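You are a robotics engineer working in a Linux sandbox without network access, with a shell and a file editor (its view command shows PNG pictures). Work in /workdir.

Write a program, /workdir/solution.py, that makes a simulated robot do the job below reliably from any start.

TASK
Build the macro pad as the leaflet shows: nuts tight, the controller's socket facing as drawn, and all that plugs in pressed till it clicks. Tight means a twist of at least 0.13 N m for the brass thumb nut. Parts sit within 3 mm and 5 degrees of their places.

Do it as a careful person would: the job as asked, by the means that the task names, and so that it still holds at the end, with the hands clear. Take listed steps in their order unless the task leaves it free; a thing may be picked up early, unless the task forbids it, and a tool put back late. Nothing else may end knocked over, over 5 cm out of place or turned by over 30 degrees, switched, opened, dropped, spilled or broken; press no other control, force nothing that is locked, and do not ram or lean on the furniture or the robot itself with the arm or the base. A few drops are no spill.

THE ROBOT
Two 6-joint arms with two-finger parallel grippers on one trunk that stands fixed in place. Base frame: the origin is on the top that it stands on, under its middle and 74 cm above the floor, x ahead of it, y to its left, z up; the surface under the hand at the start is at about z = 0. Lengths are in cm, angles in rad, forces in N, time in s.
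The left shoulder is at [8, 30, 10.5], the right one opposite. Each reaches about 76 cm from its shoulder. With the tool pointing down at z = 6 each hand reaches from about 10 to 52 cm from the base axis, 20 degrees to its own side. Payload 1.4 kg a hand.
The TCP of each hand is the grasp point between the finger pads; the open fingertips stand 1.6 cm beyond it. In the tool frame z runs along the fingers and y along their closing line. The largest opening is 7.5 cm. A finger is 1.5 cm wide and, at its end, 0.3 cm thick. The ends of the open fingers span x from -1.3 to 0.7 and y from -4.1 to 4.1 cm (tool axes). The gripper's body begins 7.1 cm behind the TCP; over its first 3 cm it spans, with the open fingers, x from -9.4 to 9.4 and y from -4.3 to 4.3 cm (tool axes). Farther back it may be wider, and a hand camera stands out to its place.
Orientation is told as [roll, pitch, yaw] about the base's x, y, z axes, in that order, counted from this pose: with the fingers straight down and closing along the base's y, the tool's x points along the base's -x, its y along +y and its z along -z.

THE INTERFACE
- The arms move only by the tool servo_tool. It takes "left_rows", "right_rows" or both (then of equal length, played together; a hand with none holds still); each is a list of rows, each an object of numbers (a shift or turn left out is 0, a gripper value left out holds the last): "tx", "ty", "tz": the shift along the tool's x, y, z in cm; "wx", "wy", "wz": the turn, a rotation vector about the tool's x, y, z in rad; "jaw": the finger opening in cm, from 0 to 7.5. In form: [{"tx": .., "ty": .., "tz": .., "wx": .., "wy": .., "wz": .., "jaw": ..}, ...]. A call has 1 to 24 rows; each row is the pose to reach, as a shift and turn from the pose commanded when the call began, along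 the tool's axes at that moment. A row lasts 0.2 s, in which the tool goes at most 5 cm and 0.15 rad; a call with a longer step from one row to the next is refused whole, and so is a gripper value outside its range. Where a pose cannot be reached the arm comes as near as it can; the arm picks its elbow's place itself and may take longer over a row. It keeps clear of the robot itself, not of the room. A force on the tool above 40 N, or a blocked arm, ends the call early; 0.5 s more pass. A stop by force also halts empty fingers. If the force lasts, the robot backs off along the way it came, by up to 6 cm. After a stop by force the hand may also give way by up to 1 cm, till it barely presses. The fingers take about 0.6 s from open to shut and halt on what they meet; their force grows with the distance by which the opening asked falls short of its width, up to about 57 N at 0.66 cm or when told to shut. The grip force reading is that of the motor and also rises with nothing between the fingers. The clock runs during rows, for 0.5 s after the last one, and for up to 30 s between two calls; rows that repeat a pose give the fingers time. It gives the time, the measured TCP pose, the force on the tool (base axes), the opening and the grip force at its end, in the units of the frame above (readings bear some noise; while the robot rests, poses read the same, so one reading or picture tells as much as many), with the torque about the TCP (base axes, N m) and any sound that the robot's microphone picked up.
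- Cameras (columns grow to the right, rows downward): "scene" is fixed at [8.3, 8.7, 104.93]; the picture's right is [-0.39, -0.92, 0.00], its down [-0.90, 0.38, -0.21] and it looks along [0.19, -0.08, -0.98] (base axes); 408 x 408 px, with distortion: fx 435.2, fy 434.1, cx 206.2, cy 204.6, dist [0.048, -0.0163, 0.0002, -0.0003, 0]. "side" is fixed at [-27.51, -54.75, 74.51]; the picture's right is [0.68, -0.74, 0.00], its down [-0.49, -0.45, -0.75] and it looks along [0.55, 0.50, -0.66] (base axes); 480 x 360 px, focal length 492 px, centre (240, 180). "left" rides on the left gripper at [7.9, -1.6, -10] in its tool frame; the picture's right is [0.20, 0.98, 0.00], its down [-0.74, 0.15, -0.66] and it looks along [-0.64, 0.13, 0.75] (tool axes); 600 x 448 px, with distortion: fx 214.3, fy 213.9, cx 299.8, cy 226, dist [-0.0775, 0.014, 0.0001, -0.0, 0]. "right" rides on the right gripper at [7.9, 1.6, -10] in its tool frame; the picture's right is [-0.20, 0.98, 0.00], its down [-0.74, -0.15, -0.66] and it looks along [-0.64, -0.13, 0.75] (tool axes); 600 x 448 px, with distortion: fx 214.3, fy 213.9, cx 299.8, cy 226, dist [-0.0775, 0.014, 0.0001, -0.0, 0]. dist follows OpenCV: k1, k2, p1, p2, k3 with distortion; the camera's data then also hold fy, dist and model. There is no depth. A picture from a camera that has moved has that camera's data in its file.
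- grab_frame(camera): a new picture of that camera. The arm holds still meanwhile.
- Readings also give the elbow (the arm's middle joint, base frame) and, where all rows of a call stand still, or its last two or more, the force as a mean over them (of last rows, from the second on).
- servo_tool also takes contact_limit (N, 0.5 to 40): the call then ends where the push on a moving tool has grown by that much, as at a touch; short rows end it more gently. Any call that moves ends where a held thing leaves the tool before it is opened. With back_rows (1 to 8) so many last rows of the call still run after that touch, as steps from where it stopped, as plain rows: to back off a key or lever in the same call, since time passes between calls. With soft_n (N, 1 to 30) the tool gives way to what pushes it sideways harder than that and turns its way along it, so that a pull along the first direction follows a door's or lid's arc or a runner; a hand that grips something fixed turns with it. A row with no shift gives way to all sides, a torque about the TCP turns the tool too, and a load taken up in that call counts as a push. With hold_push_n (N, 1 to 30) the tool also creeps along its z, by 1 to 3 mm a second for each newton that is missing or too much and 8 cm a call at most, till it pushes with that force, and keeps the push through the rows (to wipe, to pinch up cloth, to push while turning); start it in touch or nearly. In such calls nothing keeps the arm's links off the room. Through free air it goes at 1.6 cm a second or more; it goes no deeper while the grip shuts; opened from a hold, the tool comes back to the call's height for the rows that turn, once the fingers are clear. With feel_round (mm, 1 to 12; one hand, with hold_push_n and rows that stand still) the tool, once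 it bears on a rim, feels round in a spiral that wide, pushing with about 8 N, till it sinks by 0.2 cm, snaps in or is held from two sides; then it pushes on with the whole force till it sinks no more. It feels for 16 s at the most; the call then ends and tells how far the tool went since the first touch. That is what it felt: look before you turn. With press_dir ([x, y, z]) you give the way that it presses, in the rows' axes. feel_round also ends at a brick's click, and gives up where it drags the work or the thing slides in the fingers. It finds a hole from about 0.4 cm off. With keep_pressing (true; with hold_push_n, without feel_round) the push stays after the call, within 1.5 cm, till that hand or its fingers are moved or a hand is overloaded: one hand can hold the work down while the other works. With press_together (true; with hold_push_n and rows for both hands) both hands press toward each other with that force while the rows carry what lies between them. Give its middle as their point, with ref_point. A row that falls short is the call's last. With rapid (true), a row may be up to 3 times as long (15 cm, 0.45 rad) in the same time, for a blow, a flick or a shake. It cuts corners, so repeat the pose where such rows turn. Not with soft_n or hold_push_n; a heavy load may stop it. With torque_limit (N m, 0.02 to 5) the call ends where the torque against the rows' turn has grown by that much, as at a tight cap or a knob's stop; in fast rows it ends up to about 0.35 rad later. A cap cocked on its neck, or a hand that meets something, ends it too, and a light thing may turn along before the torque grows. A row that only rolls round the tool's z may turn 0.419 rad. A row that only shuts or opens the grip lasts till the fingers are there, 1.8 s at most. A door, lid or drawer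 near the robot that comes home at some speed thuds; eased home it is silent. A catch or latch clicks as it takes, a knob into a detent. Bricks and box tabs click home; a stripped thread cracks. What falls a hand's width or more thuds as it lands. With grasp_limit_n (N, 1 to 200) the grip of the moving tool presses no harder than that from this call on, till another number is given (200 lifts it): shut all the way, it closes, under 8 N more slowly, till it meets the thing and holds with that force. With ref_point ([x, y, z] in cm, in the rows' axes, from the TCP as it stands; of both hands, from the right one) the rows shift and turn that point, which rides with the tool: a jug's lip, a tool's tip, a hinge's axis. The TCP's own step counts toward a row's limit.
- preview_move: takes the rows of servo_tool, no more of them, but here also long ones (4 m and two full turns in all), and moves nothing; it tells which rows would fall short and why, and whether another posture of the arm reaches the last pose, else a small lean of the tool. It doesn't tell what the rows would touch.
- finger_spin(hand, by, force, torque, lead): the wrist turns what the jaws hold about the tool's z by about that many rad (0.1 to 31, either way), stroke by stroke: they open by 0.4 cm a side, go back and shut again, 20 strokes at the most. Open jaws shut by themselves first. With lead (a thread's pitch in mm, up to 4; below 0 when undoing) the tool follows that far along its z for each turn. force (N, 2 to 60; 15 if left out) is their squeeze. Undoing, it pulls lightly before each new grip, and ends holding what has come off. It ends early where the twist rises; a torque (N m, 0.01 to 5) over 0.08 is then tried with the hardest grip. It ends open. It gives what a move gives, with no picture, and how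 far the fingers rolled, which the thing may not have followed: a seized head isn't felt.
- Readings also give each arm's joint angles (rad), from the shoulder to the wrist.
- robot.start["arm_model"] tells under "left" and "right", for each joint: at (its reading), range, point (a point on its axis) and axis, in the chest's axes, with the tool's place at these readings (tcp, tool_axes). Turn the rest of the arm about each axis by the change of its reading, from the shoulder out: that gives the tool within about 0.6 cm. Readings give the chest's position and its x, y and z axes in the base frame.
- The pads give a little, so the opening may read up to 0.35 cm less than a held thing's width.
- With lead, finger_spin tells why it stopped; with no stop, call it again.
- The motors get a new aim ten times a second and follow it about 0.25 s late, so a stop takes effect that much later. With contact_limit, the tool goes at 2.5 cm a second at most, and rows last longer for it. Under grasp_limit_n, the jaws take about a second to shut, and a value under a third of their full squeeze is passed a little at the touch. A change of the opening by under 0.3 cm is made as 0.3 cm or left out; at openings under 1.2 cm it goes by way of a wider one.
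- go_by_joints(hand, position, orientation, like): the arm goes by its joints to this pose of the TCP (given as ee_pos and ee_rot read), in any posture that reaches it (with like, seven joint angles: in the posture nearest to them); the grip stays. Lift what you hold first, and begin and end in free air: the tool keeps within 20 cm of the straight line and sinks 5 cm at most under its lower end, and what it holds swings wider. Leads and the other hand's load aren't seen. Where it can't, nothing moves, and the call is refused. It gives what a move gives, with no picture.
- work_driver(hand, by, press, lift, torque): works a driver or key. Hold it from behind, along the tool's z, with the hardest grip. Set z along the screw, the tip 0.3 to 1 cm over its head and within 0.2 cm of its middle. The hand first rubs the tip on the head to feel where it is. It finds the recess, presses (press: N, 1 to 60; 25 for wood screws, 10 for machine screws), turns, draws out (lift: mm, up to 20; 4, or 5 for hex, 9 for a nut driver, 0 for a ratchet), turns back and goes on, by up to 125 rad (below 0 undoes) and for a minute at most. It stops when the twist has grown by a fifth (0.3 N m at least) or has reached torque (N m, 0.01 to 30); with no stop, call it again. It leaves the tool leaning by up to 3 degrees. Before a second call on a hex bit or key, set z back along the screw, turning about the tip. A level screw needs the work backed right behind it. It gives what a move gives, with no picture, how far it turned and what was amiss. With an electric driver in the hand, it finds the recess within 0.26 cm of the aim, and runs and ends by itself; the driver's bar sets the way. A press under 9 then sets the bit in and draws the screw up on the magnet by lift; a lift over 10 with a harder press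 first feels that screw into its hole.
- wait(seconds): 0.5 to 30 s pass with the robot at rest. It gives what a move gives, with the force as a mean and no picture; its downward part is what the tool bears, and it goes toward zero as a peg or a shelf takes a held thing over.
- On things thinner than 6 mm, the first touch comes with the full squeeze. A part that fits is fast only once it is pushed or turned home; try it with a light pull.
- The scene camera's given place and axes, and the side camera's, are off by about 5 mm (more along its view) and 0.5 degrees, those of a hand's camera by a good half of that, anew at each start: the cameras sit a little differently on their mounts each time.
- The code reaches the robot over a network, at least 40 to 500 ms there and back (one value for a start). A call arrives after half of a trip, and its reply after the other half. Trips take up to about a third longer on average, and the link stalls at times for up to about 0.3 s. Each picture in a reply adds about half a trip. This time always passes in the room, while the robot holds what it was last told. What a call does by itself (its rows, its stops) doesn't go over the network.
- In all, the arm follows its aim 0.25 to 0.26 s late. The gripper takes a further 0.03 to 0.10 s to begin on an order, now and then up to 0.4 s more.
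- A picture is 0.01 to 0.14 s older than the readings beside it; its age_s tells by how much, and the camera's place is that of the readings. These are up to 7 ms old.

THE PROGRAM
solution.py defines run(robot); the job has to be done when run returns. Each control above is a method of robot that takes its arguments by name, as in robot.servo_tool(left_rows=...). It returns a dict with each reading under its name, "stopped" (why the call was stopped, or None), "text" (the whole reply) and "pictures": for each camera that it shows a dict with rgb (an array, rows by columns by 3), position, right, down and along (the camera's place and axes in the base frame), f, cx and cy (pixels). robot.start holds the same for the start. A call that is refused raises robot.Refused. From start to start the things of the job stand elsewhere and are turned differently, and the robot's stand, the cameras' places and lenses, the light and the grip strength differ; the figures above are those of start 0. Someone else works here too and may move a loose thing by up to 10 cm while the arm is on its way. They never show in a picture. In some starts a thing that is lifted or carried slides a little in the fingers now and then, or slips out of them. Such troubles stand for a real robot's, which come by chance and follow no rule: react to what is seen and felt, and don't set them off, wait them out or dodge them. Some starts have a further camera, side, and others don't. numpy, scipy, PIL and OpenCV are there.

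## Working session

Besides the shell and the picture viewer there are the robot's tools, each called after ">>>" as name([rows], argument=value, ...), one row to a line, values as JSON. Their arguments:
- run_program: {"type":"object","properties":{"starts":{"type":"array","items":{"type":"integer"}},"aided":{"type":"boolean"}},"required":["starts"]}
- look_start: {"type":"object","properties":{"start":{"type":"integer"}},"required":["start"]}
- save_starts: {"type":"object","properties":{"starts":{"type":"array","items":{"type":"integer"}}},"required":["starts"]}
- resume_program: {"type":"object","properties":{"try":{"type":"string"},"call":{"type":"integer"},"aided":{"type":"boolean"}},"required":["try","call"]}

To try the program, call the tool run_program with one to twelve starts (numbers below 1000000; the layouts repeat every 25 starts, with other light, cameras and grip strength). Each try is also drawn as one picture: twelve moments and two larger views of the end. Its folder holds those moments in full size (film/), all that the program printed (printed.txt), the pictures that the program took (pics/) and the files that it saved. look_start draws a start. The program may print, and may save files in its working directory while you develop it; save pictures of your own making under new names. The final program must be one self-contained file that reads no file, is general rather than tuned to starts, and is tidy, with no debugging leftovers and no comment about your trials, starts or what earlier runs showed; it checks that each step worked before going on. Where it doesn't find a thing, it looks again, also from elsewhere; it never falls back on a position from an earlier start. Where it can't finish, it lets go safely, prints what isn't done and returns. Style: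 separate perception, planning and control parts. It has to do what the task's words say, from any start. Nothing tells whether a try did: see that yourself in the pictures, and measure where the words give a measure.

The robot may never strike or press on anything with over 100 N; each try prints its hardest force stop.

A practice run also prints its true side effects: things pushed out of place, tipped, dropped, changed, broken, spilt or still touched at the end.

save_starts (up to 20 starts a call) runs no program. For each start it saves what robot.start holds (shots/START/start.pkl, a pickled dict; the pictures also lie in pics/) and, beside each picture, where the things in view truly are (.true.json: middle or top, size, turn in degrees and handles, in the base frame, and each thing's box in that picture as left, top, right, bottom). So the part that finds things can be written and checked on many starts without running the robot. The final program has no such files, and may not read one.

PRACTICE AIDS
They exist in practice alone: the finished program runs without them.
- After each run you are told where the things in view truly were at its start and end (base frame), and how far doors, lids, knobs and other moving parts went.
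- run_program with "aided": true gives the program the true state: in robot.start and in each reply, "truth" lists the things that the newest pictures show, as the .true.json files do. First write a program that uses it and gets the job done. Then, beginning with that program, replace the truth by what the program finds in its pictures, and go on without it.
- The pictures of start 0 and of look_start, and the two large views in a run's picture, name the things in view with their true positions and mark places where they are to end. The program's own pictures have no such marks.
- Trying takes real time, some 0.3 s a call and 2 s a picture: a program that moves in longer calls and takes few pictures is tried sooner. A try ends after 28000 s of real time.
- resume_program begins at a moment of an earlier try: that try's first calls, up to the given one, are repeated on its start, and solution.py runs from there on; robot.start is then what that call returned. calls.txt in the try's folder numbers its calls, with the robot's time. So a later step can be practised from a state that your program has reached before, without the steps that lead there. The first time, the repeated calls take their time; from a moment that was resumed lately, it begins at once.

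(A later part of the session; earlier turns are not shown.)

View /workdir/v/a.png

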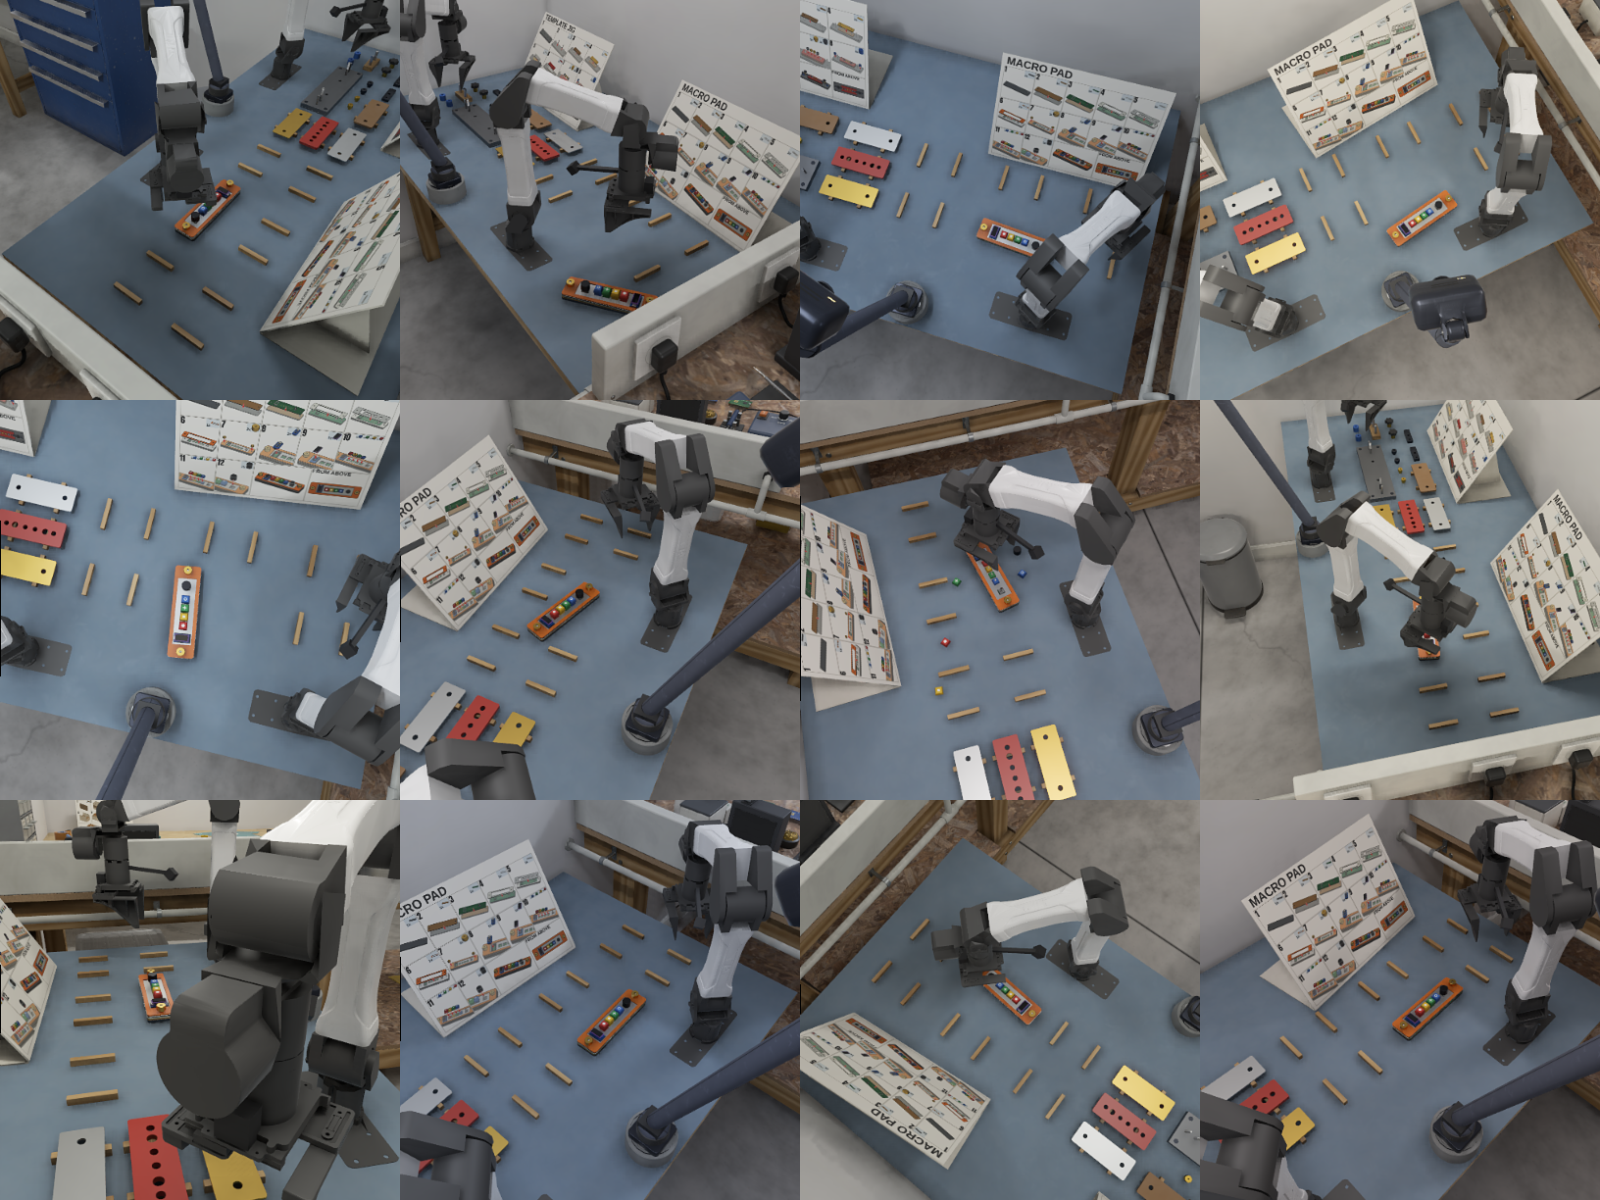

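View /workdir/v/b.png

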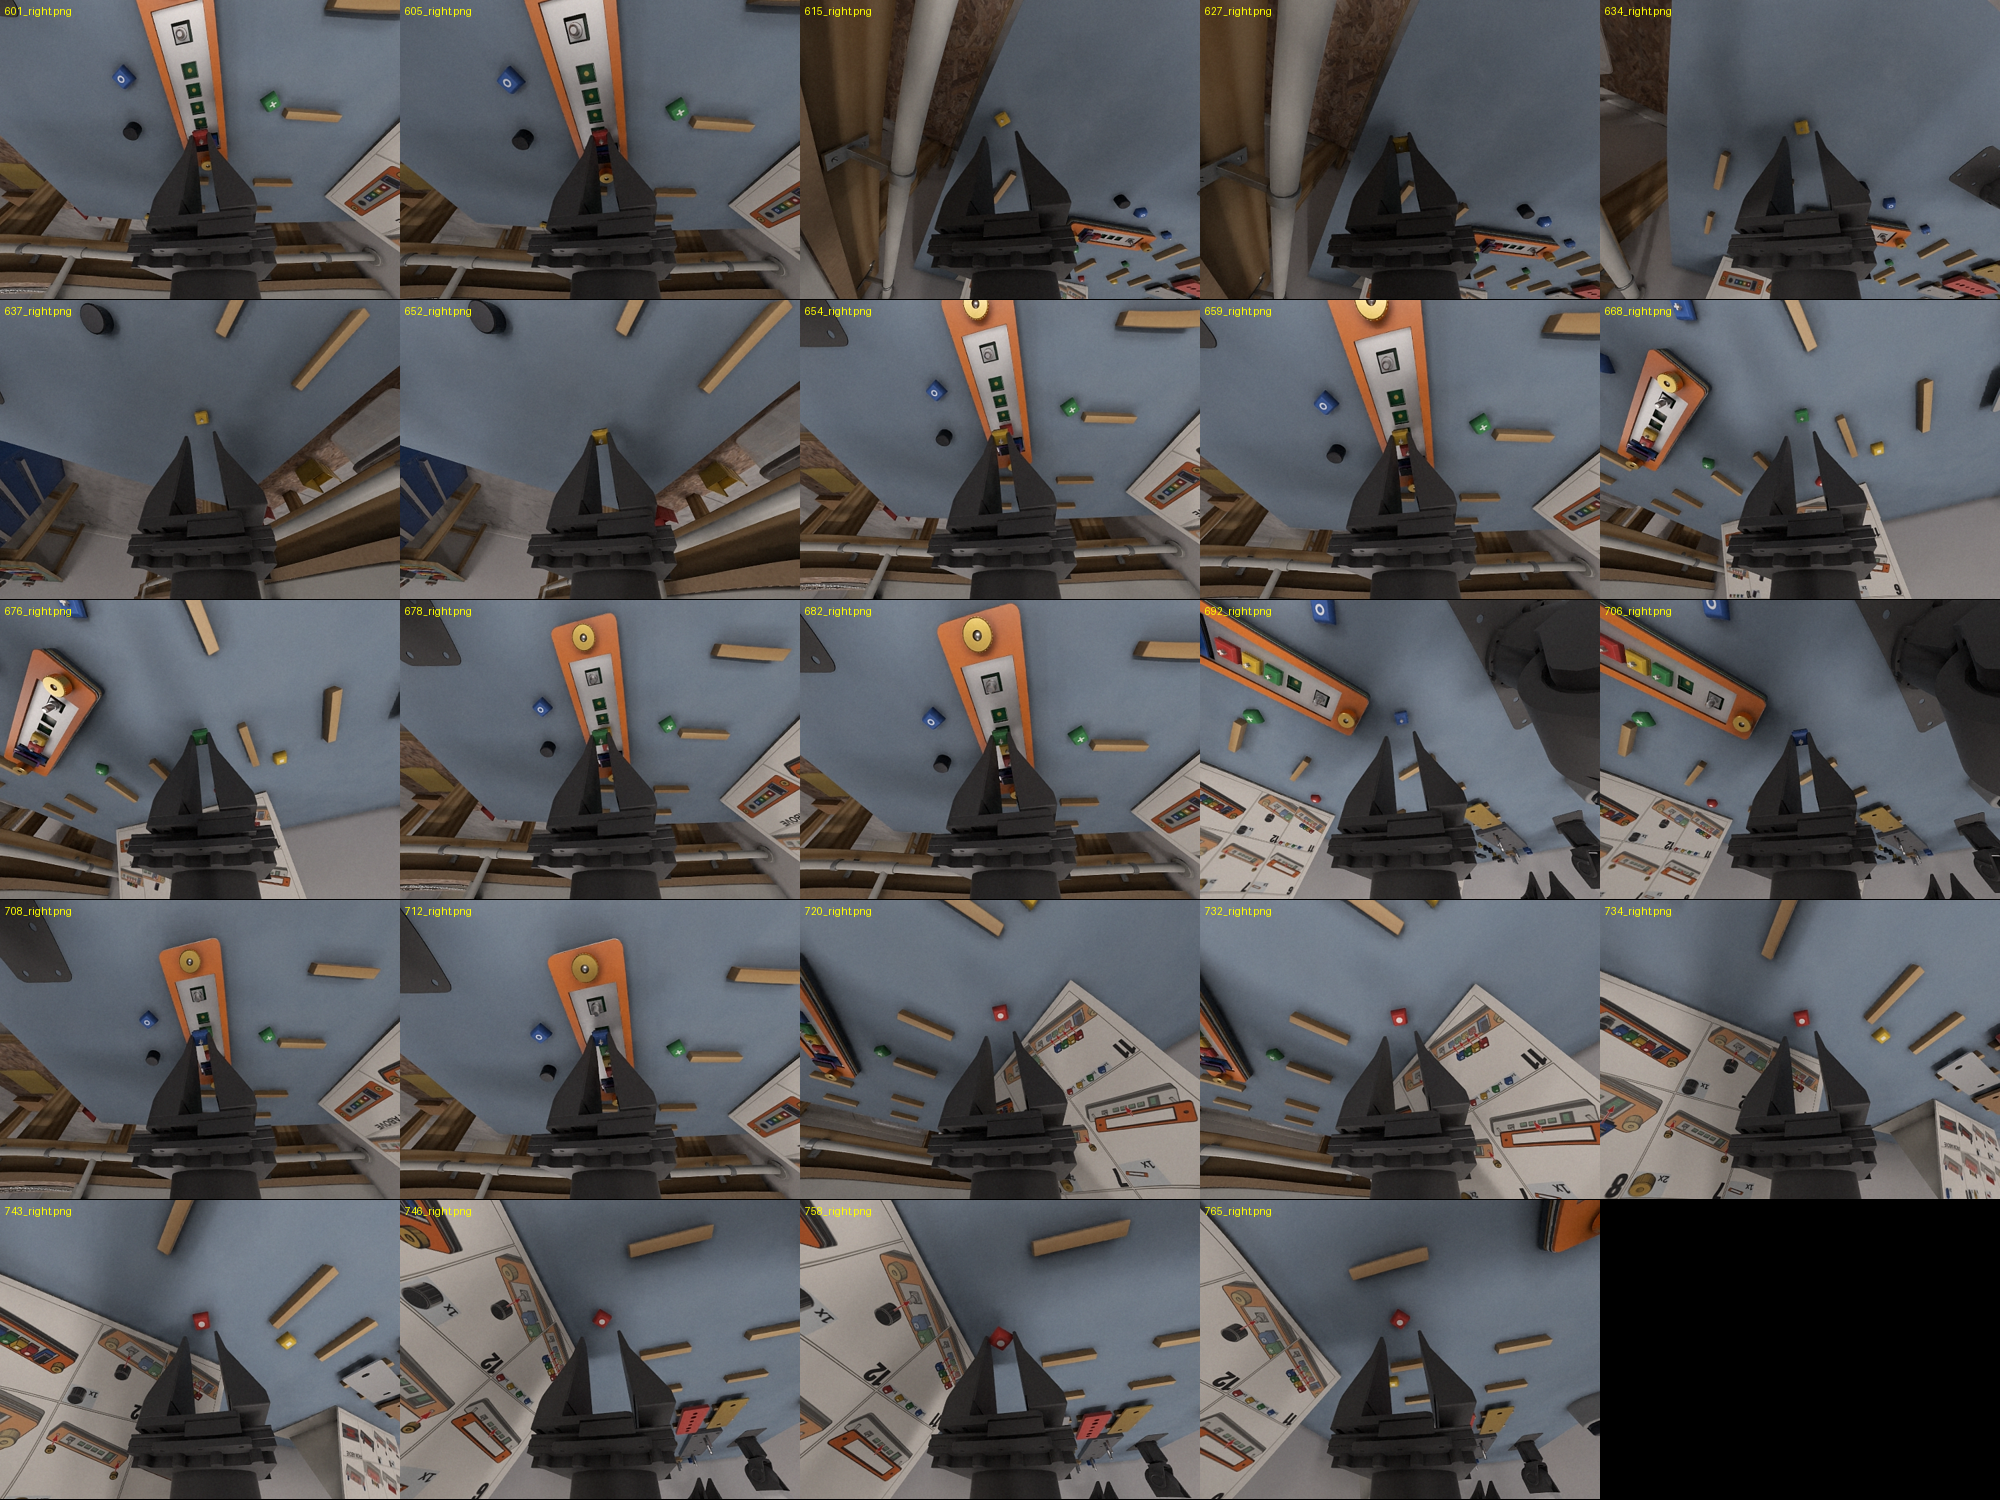

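```bash
cd /workdir; cat src/55_grasps.py
```

```text
# ================================================================ planning: grasps

HARDEST, SOFTEST = 200.0, 3.0
PLATE_GRIP = 15.0
PLATE_BITE = 0.5          # how far the fingertips reach past the middle of a plate's edge, if the table lets them
STEEP = 0.45              # the most that a hand rolls to take a plate that leans on something
NUT_OPENING = 3.2
ALONG, ACROSS = (0.0, math.pi), (math.pi / 2, -math.pi / 2)      # the hand's yaws at which its fingers close along v, along u
PITCHES = (0.0, -0.2, 0.2, -0.4, 0.4, -0.55, 0.55, -0.7, 0.7)
ROLLS = (-0.2, 0.2, -0.3, 0.3, -0.38, 0.38)
NUT_LEAN = 0.6            # how far a hand leans either way to roll the nut over

# For fitting a part: how high over its foot the fingertips end, and the hand's yaws that leave the fingers room on the pad.
FITTING = {NUT: (0.4, ()), KNOB: (0.5, ALONG), CONTROLLER: (0.8, ACROSS), DISPLAY: (0.42, ALONG),
           **{part: (0.77, ALONG) for part in SWITCHES.values()}, **{part: (0.35, ALONG) for part in CAPS.values()}}


class Grasp:
    """A way to hold a thing."""

    def __init__(self, tips, yaw, pitch, width, gap, cost, force=HARDEST, fitting=True, touching=False, first=None, play=0.0, roll=0.0):
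        sideways = flat_pose(*tips, yaw) @ pose(rotation([roll, 0, 0]))
        self.hand = sideways @ tool_pose([0, 0, 0], 0, pitch) @ shifted(z=-FINGERTIP)      # in the thing's frame
        self.yaw, self.cost, self.force = yaw, cost + 3 * abs(pitch) + 5 * abs(roll), force
        self.width, self.opening = width, width + gap
        self.play = play              # how much narrower the thing gets if it turns between the fingers
        self.fitting = fitting        # whether the thing can be built in as it is held
        self.touching = touching      # whether the fingertips are set on something before they shut
        self.first = first or self    # a wider grasp that first squares the thing up between the fingers
        self.way = self.hand[:3, 2] / self.hand[2, 2]      # along which the hand comes and goes, for each cm of height
        self.righting = None          # how a toppled thing is turned before it is put down

    @property
    def slanting(self):
        return norm(self.way[:2]) > 0.1

    def put(self, place):
        """The pose in which the thing is put down at a place."""
        return place if self.righting is None else place @ self.righting

    def over(self, frame, height=0.0):
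        """The hand's pose at a thing with this pose, or on its way there."""
        return frame @ shifted(*height * self.way) @ self.hand

    def descent(self, frame):
        return [self.first.over(frame, height) for height in (2.6, 1.4, 0)]

    def sweep(self):
        """Points in the hand's frame that the fingers' ends take up as they come down open and shut, and the gripper's heel."""
        across = (self.width / 2 + 0.35, self.opening / 2 + 0.1, self.opening / 2 + 0.45)
        along = ((-0.6, 1.4), (0, 1.4), (0.65, 1.4), (-1.2, 0.7), (0.7, 0.7), (-2.4, -0.7), (-0.8, -0.7), (0.7, -0.7), (-3.3, -1.8))
        heel = [(-9.5, y, -5.4) for y in (-4.3, -1.4, 1.4, 4.3)]
        return np.array([(x, side * y, z) for x, z in along for y in across for side in (-1, 1)] + heel)


def leaning_tips(yaw, pitch, spot=(0, 0)):
    """Where the fingertips of a leaning hand end to hold a small part at a spot: clear of the table, and a little past it."""
    return np.r_[spot + 0.6 * tool_pose([0, 0, 0], yaw, pitch)[:2, 2], 0.3 + 0.55 * abs(pitch)]


def fingertips(opening):
    return np.vstack([finger_corners(opening, side)[:4] for side in (-1, 1)])


def plate_grasps(plate, frame, floor):
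    """Ways to take a plate: by its long edges, an open one also by one rail, and the circuit board also by its encoder.

    The floor tells how high what lies under the plate is at some points.
    """
    grasps, heavy, lean = [], plate is BASE, math.asin(frame[2, 1])
    for yaw, pitch, u, roll in itertools.product(ALONG, PITCHES, (0, -1, 1) if heavy else (0, -1.6, 1.6, -3.2, 3.2, -4.8, 4.8),
                                                 (0, -lean / 2, -lean) if 0.1 < abs(lean) < STEEP and not heavy else (0,)):
        tips = (PLATE_BITE + HALF_WIDTH * abs(math.sin(roll))) * tool_pose([0, 0, 0], yaw, pitch)[:3, 2]
        grasps.append(Grasp(tips, yaw, pitch, 2 * HALF_WIDTH * math.cos(roll) - 0.05, 1.25, (1.0 if heavy else 0.3) * abs(u) + 8 * abs(roll),
                            HARDEST if heavy else PLATE_GRIP))
        upright = pose(rotation([roll, 0, 0]), [u, 0, -plate.thickness / 2])
        grasps[-1].hand, grasps[-1].way = upright @ grasps[-1].hand, upright[:3, 2]
    if plate in (SPACER, TOP_FRAME) and abs(lean) < 0.1:
        grasps += [Grasp([u, v, -plate.thickness / 2 - PLATE_BITE], yaw, pitch, 0.75, 1.25, 3.8 + 0.3 * abs(u), fitting=False)
                   for u, v, yaw, pitch in itertools.product((0, -2, 2), (-2.4, 2.4), ALONG, PITCHES[:5])]
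    tips = np.array([[carry(frame @ grasp.hand, fingertips(opening)) for opening in (grasp.opening, grasp.width)] for grasp in grasps])
    piled = plate is BOARD and frame[2, 3] > STICK_TOP and tilt_of(frame) < 0.1      # by its edges, a plate under it would come too
    for grasp, (opened, shut) in zip(grasps, (tips[..., 2] - floor(tips)).min(-1)):
        rise = max(-opened, -shut, 0)
        grasp.hand = shifted(*rise * grasp.way / (frame[2, :3] @ grasp.way)) @ grasp.hand
        grasp.touching = opened + rise < 0.15
        grasp.cost += (2 if grasp.touching else 9) * rise + 4 * (rise > PLATE_BITE + 0.05 or piled)
    if plate is BOARD and abs(lean) < STEEP:
        grasps += [Grasp([KNOB_U, 0, 0.17 + 0.4 * abs(pitch)], yaw, pitch, 1.15, 1.2, 0.8)
                   for yaw in ALONG + ACROSS for pitch in (0, -0.2, 0.2, -0.4)]
    return grasps


def toppled_grasps(form):
    """Ways to take a toppled part.  To right it, the hand leans one way as it takes it and the other way as it puts it down."""
    body = next(carry(form.lie, solid) for solid, paint in form.solids if paint == OWN)
    middle, (length, width) = (body.min(0) + body.max(0)) / 2, 2 * form.half_sizes - 0.12
    sides = [(yaw, [middle[0], 0], width, 0.0) for yaw in ALONG] + [(yaw, [0, 0], length, 0.6) for yaw in ACROSS if form.whole is not DISPLAY]
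    grasps = [Grasp(leaning_tips(yaw, pitch, spot), yaw, pitch, span, 1.1, 2 * play, fitting=False, play=play)
              for yaw, spot, span, play in sides for pitch in PITCHES]
    for yaw, extra in itertools.product(ALONG, (0, 0.12, -0.12, 0.25, -0.25)):
        lean = form.roll / 2 + extra
        tips = middle - 0.2 * np.array([math.sin(lean), 0, math.cos(lean)])
        tips[2] = max(tips[2], 0.15 + 0.6 * math.sin(lean))
        grasps.append(Grasp(tips, yaw, lean * math.cos(yaw), width, 1.1, 6 * abs(extra) - 3 * lean, fitting=False))
        grasps[-1].righting = form.righting
    return grasps


@functools.cache
def part_grasps(part, cramped):
    """Ways to take a small part: upright ones with which it can be fitted, and any with which it can be moved.

    In a cramped place the hand may also lean sideways.
    """
    if part not in PARTS:
        return toppled_grasps(part)
    grasps, tips = [], [0, 0, FITTING[part][0]]
    for yaw in ALONG + ACROSS if part.turns else np.arange(-11, 13) * math.pi / 12:
        width = 2 * part.half_sizes[0 if yaw in ACROSS else 1] - 0.12
        tippy = part is DISPLAY and yaw in ACROSS      # it stands on a narrow plug, and a push from the side topples it
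        if part is CONTROLLER and yaw in ACROSS:       # by the header on its board
            grasps.append(Grasp(tips, yaw, 0, 0.89, 0.5, 0, touching=True, first=Grasp([0, 0, 0.35], yaw, 0, width, 1.0, 0, PLATE_GRIP)))
        elif part is not CONTROLLER and not tippy:
            flange = 0.09 * (part in SWITCHES.values())      # a switch is held above it
            grasps.append(Grasp(tips, yaw, 0, width - flange, 1.0 + flange, 0))
        sides = [(yaw, width - 0.07, 4.0, 0) if tippy else (yaw, width, 0.3 * width, 0)]
        if part.turns == 4:                            # or askew, even by two corners
            sides += [(yaw + skew, share * width, 1.0 + abs(skew), (share - 1) * width)
                      for skew, share in ((0.35, 1.25), (-0.35, 1.25), (math.pi / 4, 1.38))]
        grasps += [Grasp(leaning_tips(turn, pitch), turn, pitch, span, 1.1, cost, fitting=False, play=play)
                   for turn, span, cost, play in sides for pitch in PITCHES]
        for pitch, roll in itertools.product((0, 0.2, 0.4, 0.55), ROLLS if cramped and not tippy else ()):
            height = 0.15 + 0.55 * pitch + 1.7 * abs(roll)
            if height + abs(roll) < part.top - 0.05:
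                grasps.append(Grasp([0, 0, height], yaw, pitch, width + 0.1, 1.0, 1.0, fitting=False, play=0.1, roll=roll))
    return grasps


def soft_grasp(part, yaw):
    """A way to take a small part that lies anyhow, so softly that the fingers slide off anything that is fast."""
    span = 2 * norm(part.half_sizes)
    return Grasp([0, 0, 0.5], yaw, 0, span, 1.2, 0, SOFTEST, fitting=False, play=span - 0.6)


def rolling_grasp(middle, lean):
    """A way to hold the nut, whose middle is at this height, before or after it is rolled."""
    return Grasp([0, 0, min(middle, 0.7)], 0.0, lean, 2 * NUT.half_sizes[0] - 0.1, 0.9, 0, fitting=False)


# ================================================================ planning: moves

BRUSH = 0.45        # by which the balls that stand for an arm are larger than it is
CRAMPED = 11.0      # from an arm's foot, within which a hand may have to lean out to take something

Move = collections.namedtuple("Move", "cost body grasp thing frame target")
Shove = collections.namedtuple("Shove", "cost body hands drag")


def any_landing(body, grasp):
    return [(0.0, None)]


def upright_landing(body, grasp):
    return [(0.0, None)] * (grasp.righting is not None)


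def anywhere(place):
    return True


class Planner:
    """Chooses the arm, the grasp and the place for each move.

    Where a thing may go is given as its landings: a function of an arm's body and a grasp that lists (cost, pose).
    """

    def __init__(self, room, bodies, permits):
        self.room, self.scene, self.bodies = room, room.scene, bodies
        self.permits = permits      # asks the robot whether it lets a hand get to a move's grasp
        self.tried = []             # poses in which a hand has gone for something
        self.barred = []            # arms' bodies, each with a pose that its hand has no way to
        self.shunned = []           # poses in which a hand could not put something down

    def foot_distance(self, frame):
        return min(norm(frame[:2, 3] - body.chain.foot) for body in self.bodies)

    def others(self):
        """For each arm's body, the balls of the other arm as it waits."""
        postures = {body: body.posture(self.room.parking(body), 0) for body in self.bodies}
        return {body: np.vstack([other.arm_balls(postures[other]), other.hand_balls(postures[other])])
                for body, other in zip(self.bodies, self.bodies[::-1])}

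    def strain(self, body, hand, opening, load=NO_LOAD, way=UP):
        """The cost of working with the hand in this pose and of coming there; infinite where that can't be done."""
        gap, higher = self.room.clearance(body, hand, opening, load, self.others[body]), shifted(*3.5 * way) @ hand
        if gap > -BRUSH:
            gap = min(gap, self.room.clearance(body, higher, opening, load, self.others[body]))
        if gap <= -BRUSH:
            return math.inf
        slack = min(body.slack(body.posture(place, 0)).min() for place in (hand, higher))
        return 1.5 * max(1.5 - gap, 0) + 6 * (gap < 0) + 4 * max(0.2 - slack, 0) if slack > 0.04 else math.inf

    def obstruction(self, thing, frame, grasps):
        """For each grasp on a thing at this pose, the cost of what is or may be in the fingers' way."""
        points = np.array([carry(frame @ grasp.hand, grasp.sweep()) for grasp in grasps])
        struck = np.maximum(points[..., 2], 0) < self.scene.heights(points, 0.15, (thing,))
        unsure = (points[..., 2] < 1.8) & ~self.scene.vacant(points)
        strange = unsure & (points[..., 2] < STICK_TOP + 0.1) & self.scene.occupied(points, thing, frame)
        return 0.05 * unsure.sum(1) + 0.35 * strange.sum(1) + 3.0 * struck.any(1) + 0.5 * struck.sum(1)

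    def repetition(self, hand):
        """The cost of going for something as a hand has before: with the fingers at the same spots, or in the same pose."""
        near = [old for old in self.tried if distance(hand, old) < 0.8 and abs(hand[:3, 1] @ old[:3, 1]) > 0.9]
        return sum(0.8 + 0.8 * (norm(turn_vector(inverse(hand) @ old)) < 0.15) for old in near)

    def moves(self, thing, frame, landings):
        """All the ways to take a thing at this pose to one of its landings."""
        def floor(points):
            tops = self.scene.heights(points, 0.1, (thing,) + PARTS)
            return tops * (tops < points[..., 2] + PLATE_BITE + 0.3)

        cramped = self.foot_distance(frame) < CRAMPED
        for grasp in plate_grasps(thing, frame, floor) if thing in LAYERS else part_grasps(thing, cramped):
            for body in self.bodies:
                if body.posture(frame @ grasp.hand) is not None:
                    cost, target = min(landings(body, grasp), key=lambda landing: landing[0], default=(math.inf, None))
                    if cost < math.inf:
                        cost += grasp.cost + self.strain(body, frame @ grasp.first.hand, grasp.first.opening, way=frame[:3, :3] @ grasp.way)
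                    if cost < math.inf:
                        yield Move(cost, body, grasp, thing, frame, target)

    def allowed(self, move):
        """Whether a move's grasp is not barred; close to the robot, the robot is asked."""
        hand = move.grasp.over(move.frame)
        if any(body is move.body and norm(twist_of(inverse(old) @ hand) * [1, 1, 1, 8, 8, 8]) < 0.7 for body, old in self.barred):
            return False
        if min(self.foot_distance(hand), norm(hand[:2, 3])) < 17 and not self.permits(move):
            self.barred.append((move.body, hand))
            return False
        return True

    def ranked(self, thing, frame, landings, each=1):
        """The safest of those moves that are allowed, so many for each arm at most, the very safest first."""
        moves, best = list(self.moves(thing, frame, landings)), []
        if moves:
            costs = self.obstruction(thing, frame, [move.grasp.first for move in moves])
            costs += [self.repetition(frame @ move.grasp.hand) for move in moves]
            moves = sorted((move._replace(cost=move.cost + cost) for move, cost in zip(moves, costs)), key=lambda move: move.cost)
        for move in moves:
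            if best and (each == 1 or move.cost > best[0].cost + 2.5):
                break
            if sum(other.body is move.body for other in best) < each and self.allowed(move):
< truncated lines 255-260 >
....top, self.scene.pad, carry_balls(held, thing.balls)
        points = carry(self.scene.marks[plate].frame, plate.points)
        sides = ((plate.normals[:, 1] > 0.9, 25), (plate.normals[:, 1] < -0.9, 25), (np.abs(plate.normals[:, 0]) > 0.9, 8))
        free = cv2.erode(beside_gripper(lens, body, opening, carry(held, thing.corners)), np.ones((17, 17)), borderValue=0)
        back, options = pad[:3, 0] * np.sign(pad[:3, 0] @ hand[:3, 0]), []
        for along, across in itertools.product((2.5, 5.0, 0.0), (6.5, -6.5, 8.0, -8.0, 5.0, -5.0)):
            spot = raised(body, shifted(*along * back + across * pad[:3, 1]) @ hand, 7.5)
            gap, camera = self.room.clearance(body, spot, opening, load, self.others[body]), spot @ body.camera_in_hand()
            if gap > 0 and carry(spot, load[:, :3])[:, 2].min() > PAD_TOP + 0.8:
                shown = sample(free, lens.project(carry(inverse(camera), points)), cv2.INTER_NEAREST, cv2.BORDER_CONSTANT)
                worth = shown * np.minimum(level_sharpness(lens, camera, points) / 10, 1) ** 2
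                options.append((sum(min(worth[side].sum() / enough, 1) for side, enough in sides)
                                + 0.3 * min(gap, 1.5) - 0.03 * distance(spot, hand), spot))
        return [spot for _, spot in sorted(options, key=lambda option: -option[0])]

    def stack_landings(self, plate, pad):
        """A plate's poses on the stack, in the pad's frame."""
        def landings(body, grasp):
            tips, bed = carry(grasp.hand, fingertips(grasp.width)), LAYER_TOP[plate] - plate.thickness
            under = -plate.thickness - tips[np.abs(tips[:, 1]) < HALF_WIDTH - 0.05, 2]      # how far the fingers reach in under it
            for turn in (np.eye(4), HALF_TURN)[:plate.turns] if grasp.fitting and (bed + under < POST_TOP - 0.7).all() else ():
                target = shifted(z=LAYER_TOP[plate]) @ turn
                hand = pad @ target @ grasp.hand
                cost = self.strain(body, shifted(z=0.7) @ hand, grasp.opening)
                if cost < math.inf:
                    points = carry(shifted(z=0.4) @ hand, grasp.sweep())
                    yield cost + 3.0 * (points[:, 2] < self.scene.heights(points, 0.15, (plate, self.scene.top, BASE))).any(), target
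        return landings

    def stroke(self, body, seat, pad):
        """The least and the greatest yaw between which a hand can turn a nut."""
        place = carry(pad, seat.place + [0, 0, 0.5 + FINGERTIP])
        away = place[:2] - body.chain.foot
        yaws = math.atan2(away[1], away[0]) + np.arange(-1.95, 2.0, 0.15)
        easy = [self.strain(body, tool_pose(place, yaw), NUT_OPENING) < 1.4 for yaw in yaws]
        runs = [[yaw for yaw, _ in run] for good, run in itertools.groupby(zip(yaws, easy), lambda pair: pair[1]) if good]
        run = max(runs, key=len, default=[0.0])
        spare = max(run[-1] - run[0] - 2.9, 0) / 2
        return run[0] + spare, run[-1] - spare

    def approaches(self, body, seat, pad):
        """The yaws on the pad at which a hand can serve a seat, each with its cost."""
        if seat.part is NUT:
            low, high = self.stroke(body, seat, pad)
            return [(4 / (high - low) - 1.3, high - yaw_of(pad))] if high - low > 1.4 else []
        tips = seat.place + [0, 0, FITTING[seat.part][0] + FINGERTIP]
        costs = [(self.strain(body, pad @ tool_pose(tips, yaw), 3.5), yaw) for yaw in FITTING[seat.part][1]]
        return [(cost + 0.3 * (yaw != 0), yaw) for cost, yaw in costs if cost < math.inf]

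    def seat_landings(self, seat, pad):
        """A small part's poses in its seat, in the pad's frame."""
        approaches, turns = {body: self.approaches(body, seat, pad) for body in self.bodies}, seat.part.turns

        def landings(body, grasp):
            return [(cost, flat_pose(*seat.place, yaw - grasp.yaw)) for cost, yaw in approaches[body]
                    if grasp.fitting and (turns == 0 or abs(wrapped(yaw - grasp.yaw, 2 * math.pi / turns)) < 0.1)]
        return landings

    def crowds(self, pad):
        """Whether a pad that stands here is where a hand has to lean out to take a part from beside its arm's foot."""
        offsets = [(frame, frame[:2, 3] - body.chain.foot) for thing, frame in self.scene.things() if thing in PARTS for body in self.bodies]
        return any(over(BASE, pad, frame[:3, 3] + np.r_[9 * unit(away), 0], 7.5)[0] for frame, away in offsets if norm(away) < CRAMPED - 1.2)

    def hardship(self, pad, enough=math.inf):
        """The cost of the worst of the work on a pad that stands here, or of the first that costs enough."""
        worst = 2.0 * (self.crowds(pad) or min(body.foot_gap(carry(pad, BASE.points)).min() for body in self.bodies) < 5.5)
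        for seat in NUT_SEATS + [PLUG_SEATS[i] for i in (0, 2, 5, -1)]:
            if worst < enough:
                costs = [cost for body in self.bodies for cost, _ in self.approaches(body, seat, pad)]
                worst = max(worst, min(costs, default=math.inf))
        return worst

    def pad_on(self, base):
        """The pad's frame on a base at this pose, turned the way that is less work."""
        def work(pad):
            jobs = [(plate, self.stack_landings(plate, pad)) for plate in (BOARD, SWITCH_PLATE)]
            jobs.append((CONTROLLER, self.seat_landings(PLUG_SEATS[0], pad)))
            known = [(thing, self.scene.whereabouts(thing), landings) for thing, landings in jobs]
            return self.hardship(pad) + sum(min([move.cost for move in self.moves(*job)] + [4.0 if job[0] in LAYERS else 1.5])
                                            for job in known if job[1] is not None)
        return min((levelled(base, 0), levelled(base, 0) @ HALF_TURN), key=work)

    def free_places(self, thing, frame, margin):
        """Poses on the table with bare table all round, the handiest first."""
        grid = Grid(1.0, (0, 48), (self.scene.table_end, self.scene.kit_end))
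        points = grid.points(0.7)
        free = self.scene.vacant(points) | over(thing, frame, points, 1.0)[0] & (frame[2, 3] < thing.rest + 0.3)
        free = (free & (self.scene.heights(points, 0.5, (thing,) if thing in LAYERS else ()) == 0)).astype(np.uint8)
        reach = np.min([np.abs(np.linalg.norm(points[..., :2] - body.chain.foot, axis=-1) - 28) for body in self.bodies], 0)
        costs = 0.05 * np.maximum(reach - 5, 0) + 0.04 * np.linalg.norm(points[..., :2] - frame[:2, 3], axis=-1)
        costs += 0.15 * np.maximum(18 - np.hypot(grid.x, grid.y), 0) + 0.1 * np.maximum(self.scene.table_end + 12 - grid.y, 0)
        window, places = Grid(1.0, (-13, 14), (-13, 14)).points(0), []
        for turn in np.arange(-11, 13) * math.pi / 12 if thing in LAYERS else np.arange(-5, 7) * math.pi / 6:
            yaw = yaw_of(frame) + turn
            footprint = over(thing, flat_pose(yaw=yaw), window, margin)[0].astype(np.uint8)
            cells = np.argwhere(cv2.erode(free, footprint, borderValue=0))
            places += [(costs[i, j] + 0.1 * abs(turn), i, j, yaw) for i, j in cells if thing in LAYERS or i % 2 == j % 2 == 0]
        return [flat_pose(grid.x[i, j], grid.y[i, j], thing.rest, yaw) for _, i, j, yaw in sorted(places)]

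    def shelves(self, thing):
        """A plate's poses on top of the loose plates that are needed after it."""
        later = LAYERS[LAYERS.index(thing) + 1:] if thing in LAYERS[1:] else ()
        return [mark.frame @ shifted(z=thing.thickness) @ turn for plate, mark in self.scene.marks.items() for turn in (np.eye(4), HALF_TURN)
                if plate in later and not plate.fittings and tilt_of(mark.frame) < 0.03 and self.scene.lying_on(plate) is None]

    def onto_table(self, holds, useful):
        """The first of these moves of a thing that can end on a free place of the table that is useful; None if none can."""
        thing, frame = holds[0].thing, holds[0].frame
        roomy, tight = (self.free_places(thing, frame, margin) for margin in ((1.6, 1.0) if thing in LAYERS else (2.6, 1.8)))
        useless = np.full((1, 4, 4), math.inf)
        for most, places in ((1.0, roomy), (1.0, tight), (1.0, self.shelves(thing)), (2.2, roomy + tight)):
            for place in places:
                if (np.abs(useless - place) < [0.2, 0.2, 0.2, 1.5]).all((1, 2)).any():
                    continue
                for move in holds:
                    hand, load = move.grasp.put(place) @ move.grasp.hand, carry_balls(inverse(move.grasp.hand), thing.balls)
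                    if all(distance(hand, old) > 5 for old in self.shunned) and self.strain(move.body, hand, move.grasp.opening, load) < most:
                        if useful(place):
                            return move._replace(target=move.grasp.put(place))
                        useless = np.vstack([useless, [place]])
                        break
        return None

    def aside(self, thing, frame, useful, landings=any_landing):
        """A move that puts a thing on a free place of the table that is useful; None if there is none."""
        holds = self.ranked(thing, frame, landings, 2)
        return self.onto_table(holds, useful) if holds else None

    def leads_to(self, thing, landings):
        """Tells of a place whether a thing can be taken from there straight to one of its landings."""
        return lambda place: any(move.cost < 1.5 for move in self.moves(thing, place, landings))

    def inward(self, thing, frame):
        """A move that brings a thing nearer to where both hands reach; None if there is none."""
        return self.aside(thing, frame, lambda place: abs(place[1, 3]) < abs(frame[1, 3]) - 4 and 18 < place[0, 3] < 36)

    def next_move(self, thing, frame, landings):
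        """The next move on a thing's way to one of its landings, and whether it is the last."""
        moves = self.ranked(thing, frame, landings)
        if moves and moves[0].cost < 3.2:
            return moves[0], True
        relay = self.aside(thing, frame, self.leads_to(thing, landings))
        if moves and (relay is None or relay.cost + 1.5 > moves[0].cost):
            return moves[0], True
        return relay or self.inward(thing, frame), False

    def clearing(self, thing, frame):
        """A move that gets a plate out of the way, or a toppled part nearer to standing upright; None if there is none."""
        if thing not in LAYERS:
            return self.aside(thing, frame, anywhere, upright_landing) or self.aside(thing, frame, self.leads_to(thing, upright_landing))
        handy = self.scene.top and self.aside(thing, frame, self.leads_to(thing, self.stack_landings(thing, self.scene.pad)))
        return handy or self.aside(thing, frame, anywhere)

    def shove(self, plate, frame, bodies):
        """How shut fingers free a plate that leans on something or lies hard by it; None if none of these arms can do that.

        They push its upper edge off what it leans on, are set on it and drag it away.
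        """
        def crossing(side):
            away = -side * unit(frame[:3, 1] * [1, 1, 0])
            line = carry(frame, [0, side * HALF_WIDTH, 0]) + np.outer(np.arange(-7, 20) / 4, away)
            return line, self.scene.heights(line, 1.2, (plate,) + PARTS), away

        line, tops, away = max(map(crossing, (-1, 1)), key=lambda way: way[0][0, 2] + way[1][:7].max())
        end = 11 + np.argmin(tops[11:])
        low, edge = tops[:end + 1].max() + 0.3, frame[2, 3] + HALF_WIDTH * abs(frame[2, 1])
        spots = [(*line[0, :2], low), (*line[end, :2], low)] if edge > low + 0.3 else [(*line[end, :2], edge + 0.5)]
        drag, shoves = away * (5.4 if plate in (SPACER, TOP_FRAME) else 2.0), []
        for body, yaw, pitch in itertools.product(bodies, ALONG, PITCHES):
            hands = [tool_pose(spot, yaw_of(frame) + yaw, pitch) @ shifted(z=-FINGERTIP) for spot in spots]
            cost = max(self.strain(body, hand, 0.0) for hand in (hands[0], shifted(*drag - UP * spots[-1][2]) @ hands[-1]))
            shoves.append(Shove(cost + 3 * abs(pitch) + self.repetition(hands[0]), body, hands, drag))
        return min((shove for shove in shoves if shove.cost < math.inf), key=lambda shove: shove.cost, default=None)

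    def pinch(self, part, frame):
        """The easiest move that takes a part softly from where it lies on the pad."""
        grasps = [soft_grasp(part, yaw) for yaw in ALONG]
        return min((Move(self.strain(body, grasp.over(frame), grasp.opening), body, grasp, part, frame, None)
                    for body in self.bodies for grasp in grasps), key=lambda move: move.cost)

    def rolling_place(self, body, frame):
        """A free place at which a hand has room to roll the nut over; None if there is none."""
        grasps = [rolling_grasp(0.5, lean) for lean in (-NUT_LEAN, 0, NUT_LEAN)]
        return next((place for place in self.free_places(NUT, frame, 2.6)
                     if all(self.strain(body, grasp.over(place), grasp.opening) < 0.8 for grasp in grasps)
                     and self.obstruction(NUT, place, grasps).max() < 1.0), None)

    def outward(self, part, frame):
        """A move that takes a small part away from an arm's foot; None if there is none."""
        return self.aside(part, frame, lambda place: self.foot_distance(place) > CRAMPED + 6)

    def resiting(self, base):
        """A move that brings the base to where the hands can work better; None if it had best stay."""
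        def hardship(place):
            return min(self.hardship(levelled(place, 0) @ turn) for turn in (np.eye(4), HALF_TURN))

        here = hardship(base) if tilt_of(base) < 0.035 and base[2, 3] < BASE.rest + 0.3 else math.inf
        if here < 1.5:
            return None
        move = self.aside(BASE, base, lambda place: self.hardship(levelled(place, 0), 0.8) < 0.8)
        return move if move or here < math.inf else self.aside(BASE, base, lambda place: hardship(place) < math.inf)


class SeatSearch:
    """Where a seat may be, given the places at which the part has dipped and those at which it has not sunk.

    The misses of earlier searches count less, since the part's pose has been taken anew since.
    """

    def __init__(self, middle, dips, misses):
        span = np.arange(-0.7, 0.71, 0.03)
        self.places, self.misses = np.stack(np.meshgrid(span, span), -1) + middle, misses
        guesses = [(middle, 0.08), (middle, 0.2)] + [(dip, 0.07) for dip in dips]
        self.chance = sum(np.exp(-((self.places - place) ** 2).sum(-1) / (2 * spread ** 2)) / spread ** 2 for place, spread in guesses)
        for place in misses[-56:]:
            self._doubt(place, 0.5)

    def _doubt(self, place, share):
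        self.chance *= 1 - share * np.exp(-(np.linalg.norm(self.places - place, axis=-1) / 0.1) ** 4)

    def missed(self, place):
        self.misses.append(place)
        self._doubt(place, 0.85)

    def best(self):
        return self.places.reshape(-1, 2)[cv2.GaussianBlur(self.chance, (0, 0), 2.5).argmax()]
```

```bash
cd /workdir; for d in runs/073_* ; do echo $d $(stat -c %y $d/pics/000_left.png | cut -c12-19) $(stat -c %y $(ls $d/pics/*.png | tail -1) | cut -c12-19) $(stat -c %y $d/printed.txt | cut -c12-19); done; for d in $(ls -d runs/06[0-8]_* runs/07[02]_* 2>/dev/null | tail -22); do echo $d $(wc -l < $d/calls.txt) $(stat -c %y $d/solution.py | cut -c12-19) $(stat -c %y $d/printed.txt | cut -c12-19); done; sed -n 120,204p src/25_kit.py | grep -n -i "class \|name" ; grep -n "def find_parts" -A32 src/33_parts.py
```

```text
runs/073_start129 00:00:00 00:00:00 03:10:57
runs/073_start136 00:00:00 00:00:00 03:23:38
runs/073_start137 00:00:00 00:00:00 03:17:33
runs/073_start138 00:00:00 00:00:00 03:23:08
runs/073_start139 00:00:00 00:00:00 03:16:41
runs/073_start140 00:00:00 00:00:00 03:13:40
runs/073_start141 00:00:00 00:00:00 03:09:13
runs/073_start142 00:00:00 00:00:00 03:18:30
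runs/073_start143 00:00:00 00:00:00 03:18:35
runs/073_start144 00:00:00 00:00:00 03:12:52
runs/073_start145 00:00:00 00:00:00 03:12:20
runs/073_start146 00:00:00 00:00:00 03:16:33
runs/065_start87 933 21:36:06 22:21:19
runs/065_start88 1200 21:36:03 22:35:59
runs/065_start89 821 21:36:40 22:27:38
runs/065_start91 904 21:35:38 22:24:19
runs/065_start93 877 21:35:37 22:26:17
runs/065_start96 868 21:35:35 22:31:11
runs/065_start98 962 21:35:36 21:35:37
runs/066_start100 936 22:47:49 23:32:51
runs/066_start107 951 22:46:56 23:32:28
runs/066_start108 1126 22:46:47 22:46:47
runs/066_start111 1112 22:46:56 22:46:57
runs/066_start77 924 22:47:49 23:27:04
runs/066_start78 894 22:46:18 23:26:58
runs/066_start80 851 22:46:19 23:28:17
runs/066_start81 870 22:46:53 23:30:06
runs/066_start85 801 22:46:19 23:26:20
runs/066_start94 1154 22:47:38 23:42:57
runs/066_start97 806 22:46:19 23:30:41
runs/066_start99 965 22:47:41 23:34:30
runs/067_start111 537 00:04:42 00:04:43
runs/068_start111 566 00:30:21 00:30:22
runs/070_start122 137 01:24:19 01:24:20
1:    def __init__(self, name, shades, turns, body, trim=(), share=0.4, least=0.55, solids=(), topples=()):
2:        self.name, self.shades = name, shades      # its own shade, then others that it shows
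30:class Toppled(Part):
38:        super().__init__(part.name, part.shades, part.turns if angle == math.pi else 1,
64:class Seat:
133:def find_parts(views, shades, allowed, unsteady):
134-    """For each patch of these shades in an allowed place, the part that it is most like; unsteady parts may have toppled."""
135-    finds = []
136-    for shade in shades:
137-        places = np.vstack([find_blobs(view, shade) for view in views])
138-        places = places[allowed(places[:, 0], places[:, 1])]
139-        while len(places):
140-            close = np.linalg.norm(places[:, None] - places, axis=-1) < 1.0
141-            place = np.median(places[close[close.sum(1).argmax()]], 0)
142-            places = places[np.linalg.norm(places - place, axis=1) > 1.6]
143-            near = closest_views(views, place, 3)
144-            if near:
145-                fits = [fit_part(near, part, place) for part in PARTS if shade in part.shades]
146-                finds.append(refined(max(fits, key=lambda find: find.score), near))
147-                finds += filter(None, (find_toppled(near, part, place) for part in unsteady if shade == part.shades[0]))
148-    kept = []
149-    for find in sorted(finds, key=lambda find: (find.part in PARTS, -find.score)):
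150-        if find.score > find.part.least and all(distance(find.frame, other.frame) > 1.4 for other in kept):
151-            kept.append(find)
152-    return kept
153-
154-
155-def in_hand(view, thing, guess):
156-    """The pose of a thing in the fingers; None if the view does not show it well."""
157-    if thing in LAYERS:
158-        fit = Sighting(view, thing, guess, 0.3)
159-        if fit.good:
160-            return fit.frame
161-        lengthwise = (inverse(fit.frame) @ guess)[0, 3]      # with both ends hidden, the view can't tell this
162-        return fit.frame @ shifted(x=lengthwise) if fit.agreeing >= max(45, 0.6 * fit.shown) else None
163-    slides = [shifted(*slide * view.hand[:3, 0]) @ guess for slide in np.arange(-10, 11) / 10]      # along the pads
164-    fit, share, painted = Fit([view], thing, guess, IN_HAND, (5, 3, 2, 2)), 0.65, None
165-    if thing is DISPLAY:
```

>>> save_starts(starts=[141])

```text
shots/141: start.pkl, pics/000_scene.true.json, pics/000_right.true.json, pics/000_left.true.json, pics/000_side.true.json
```

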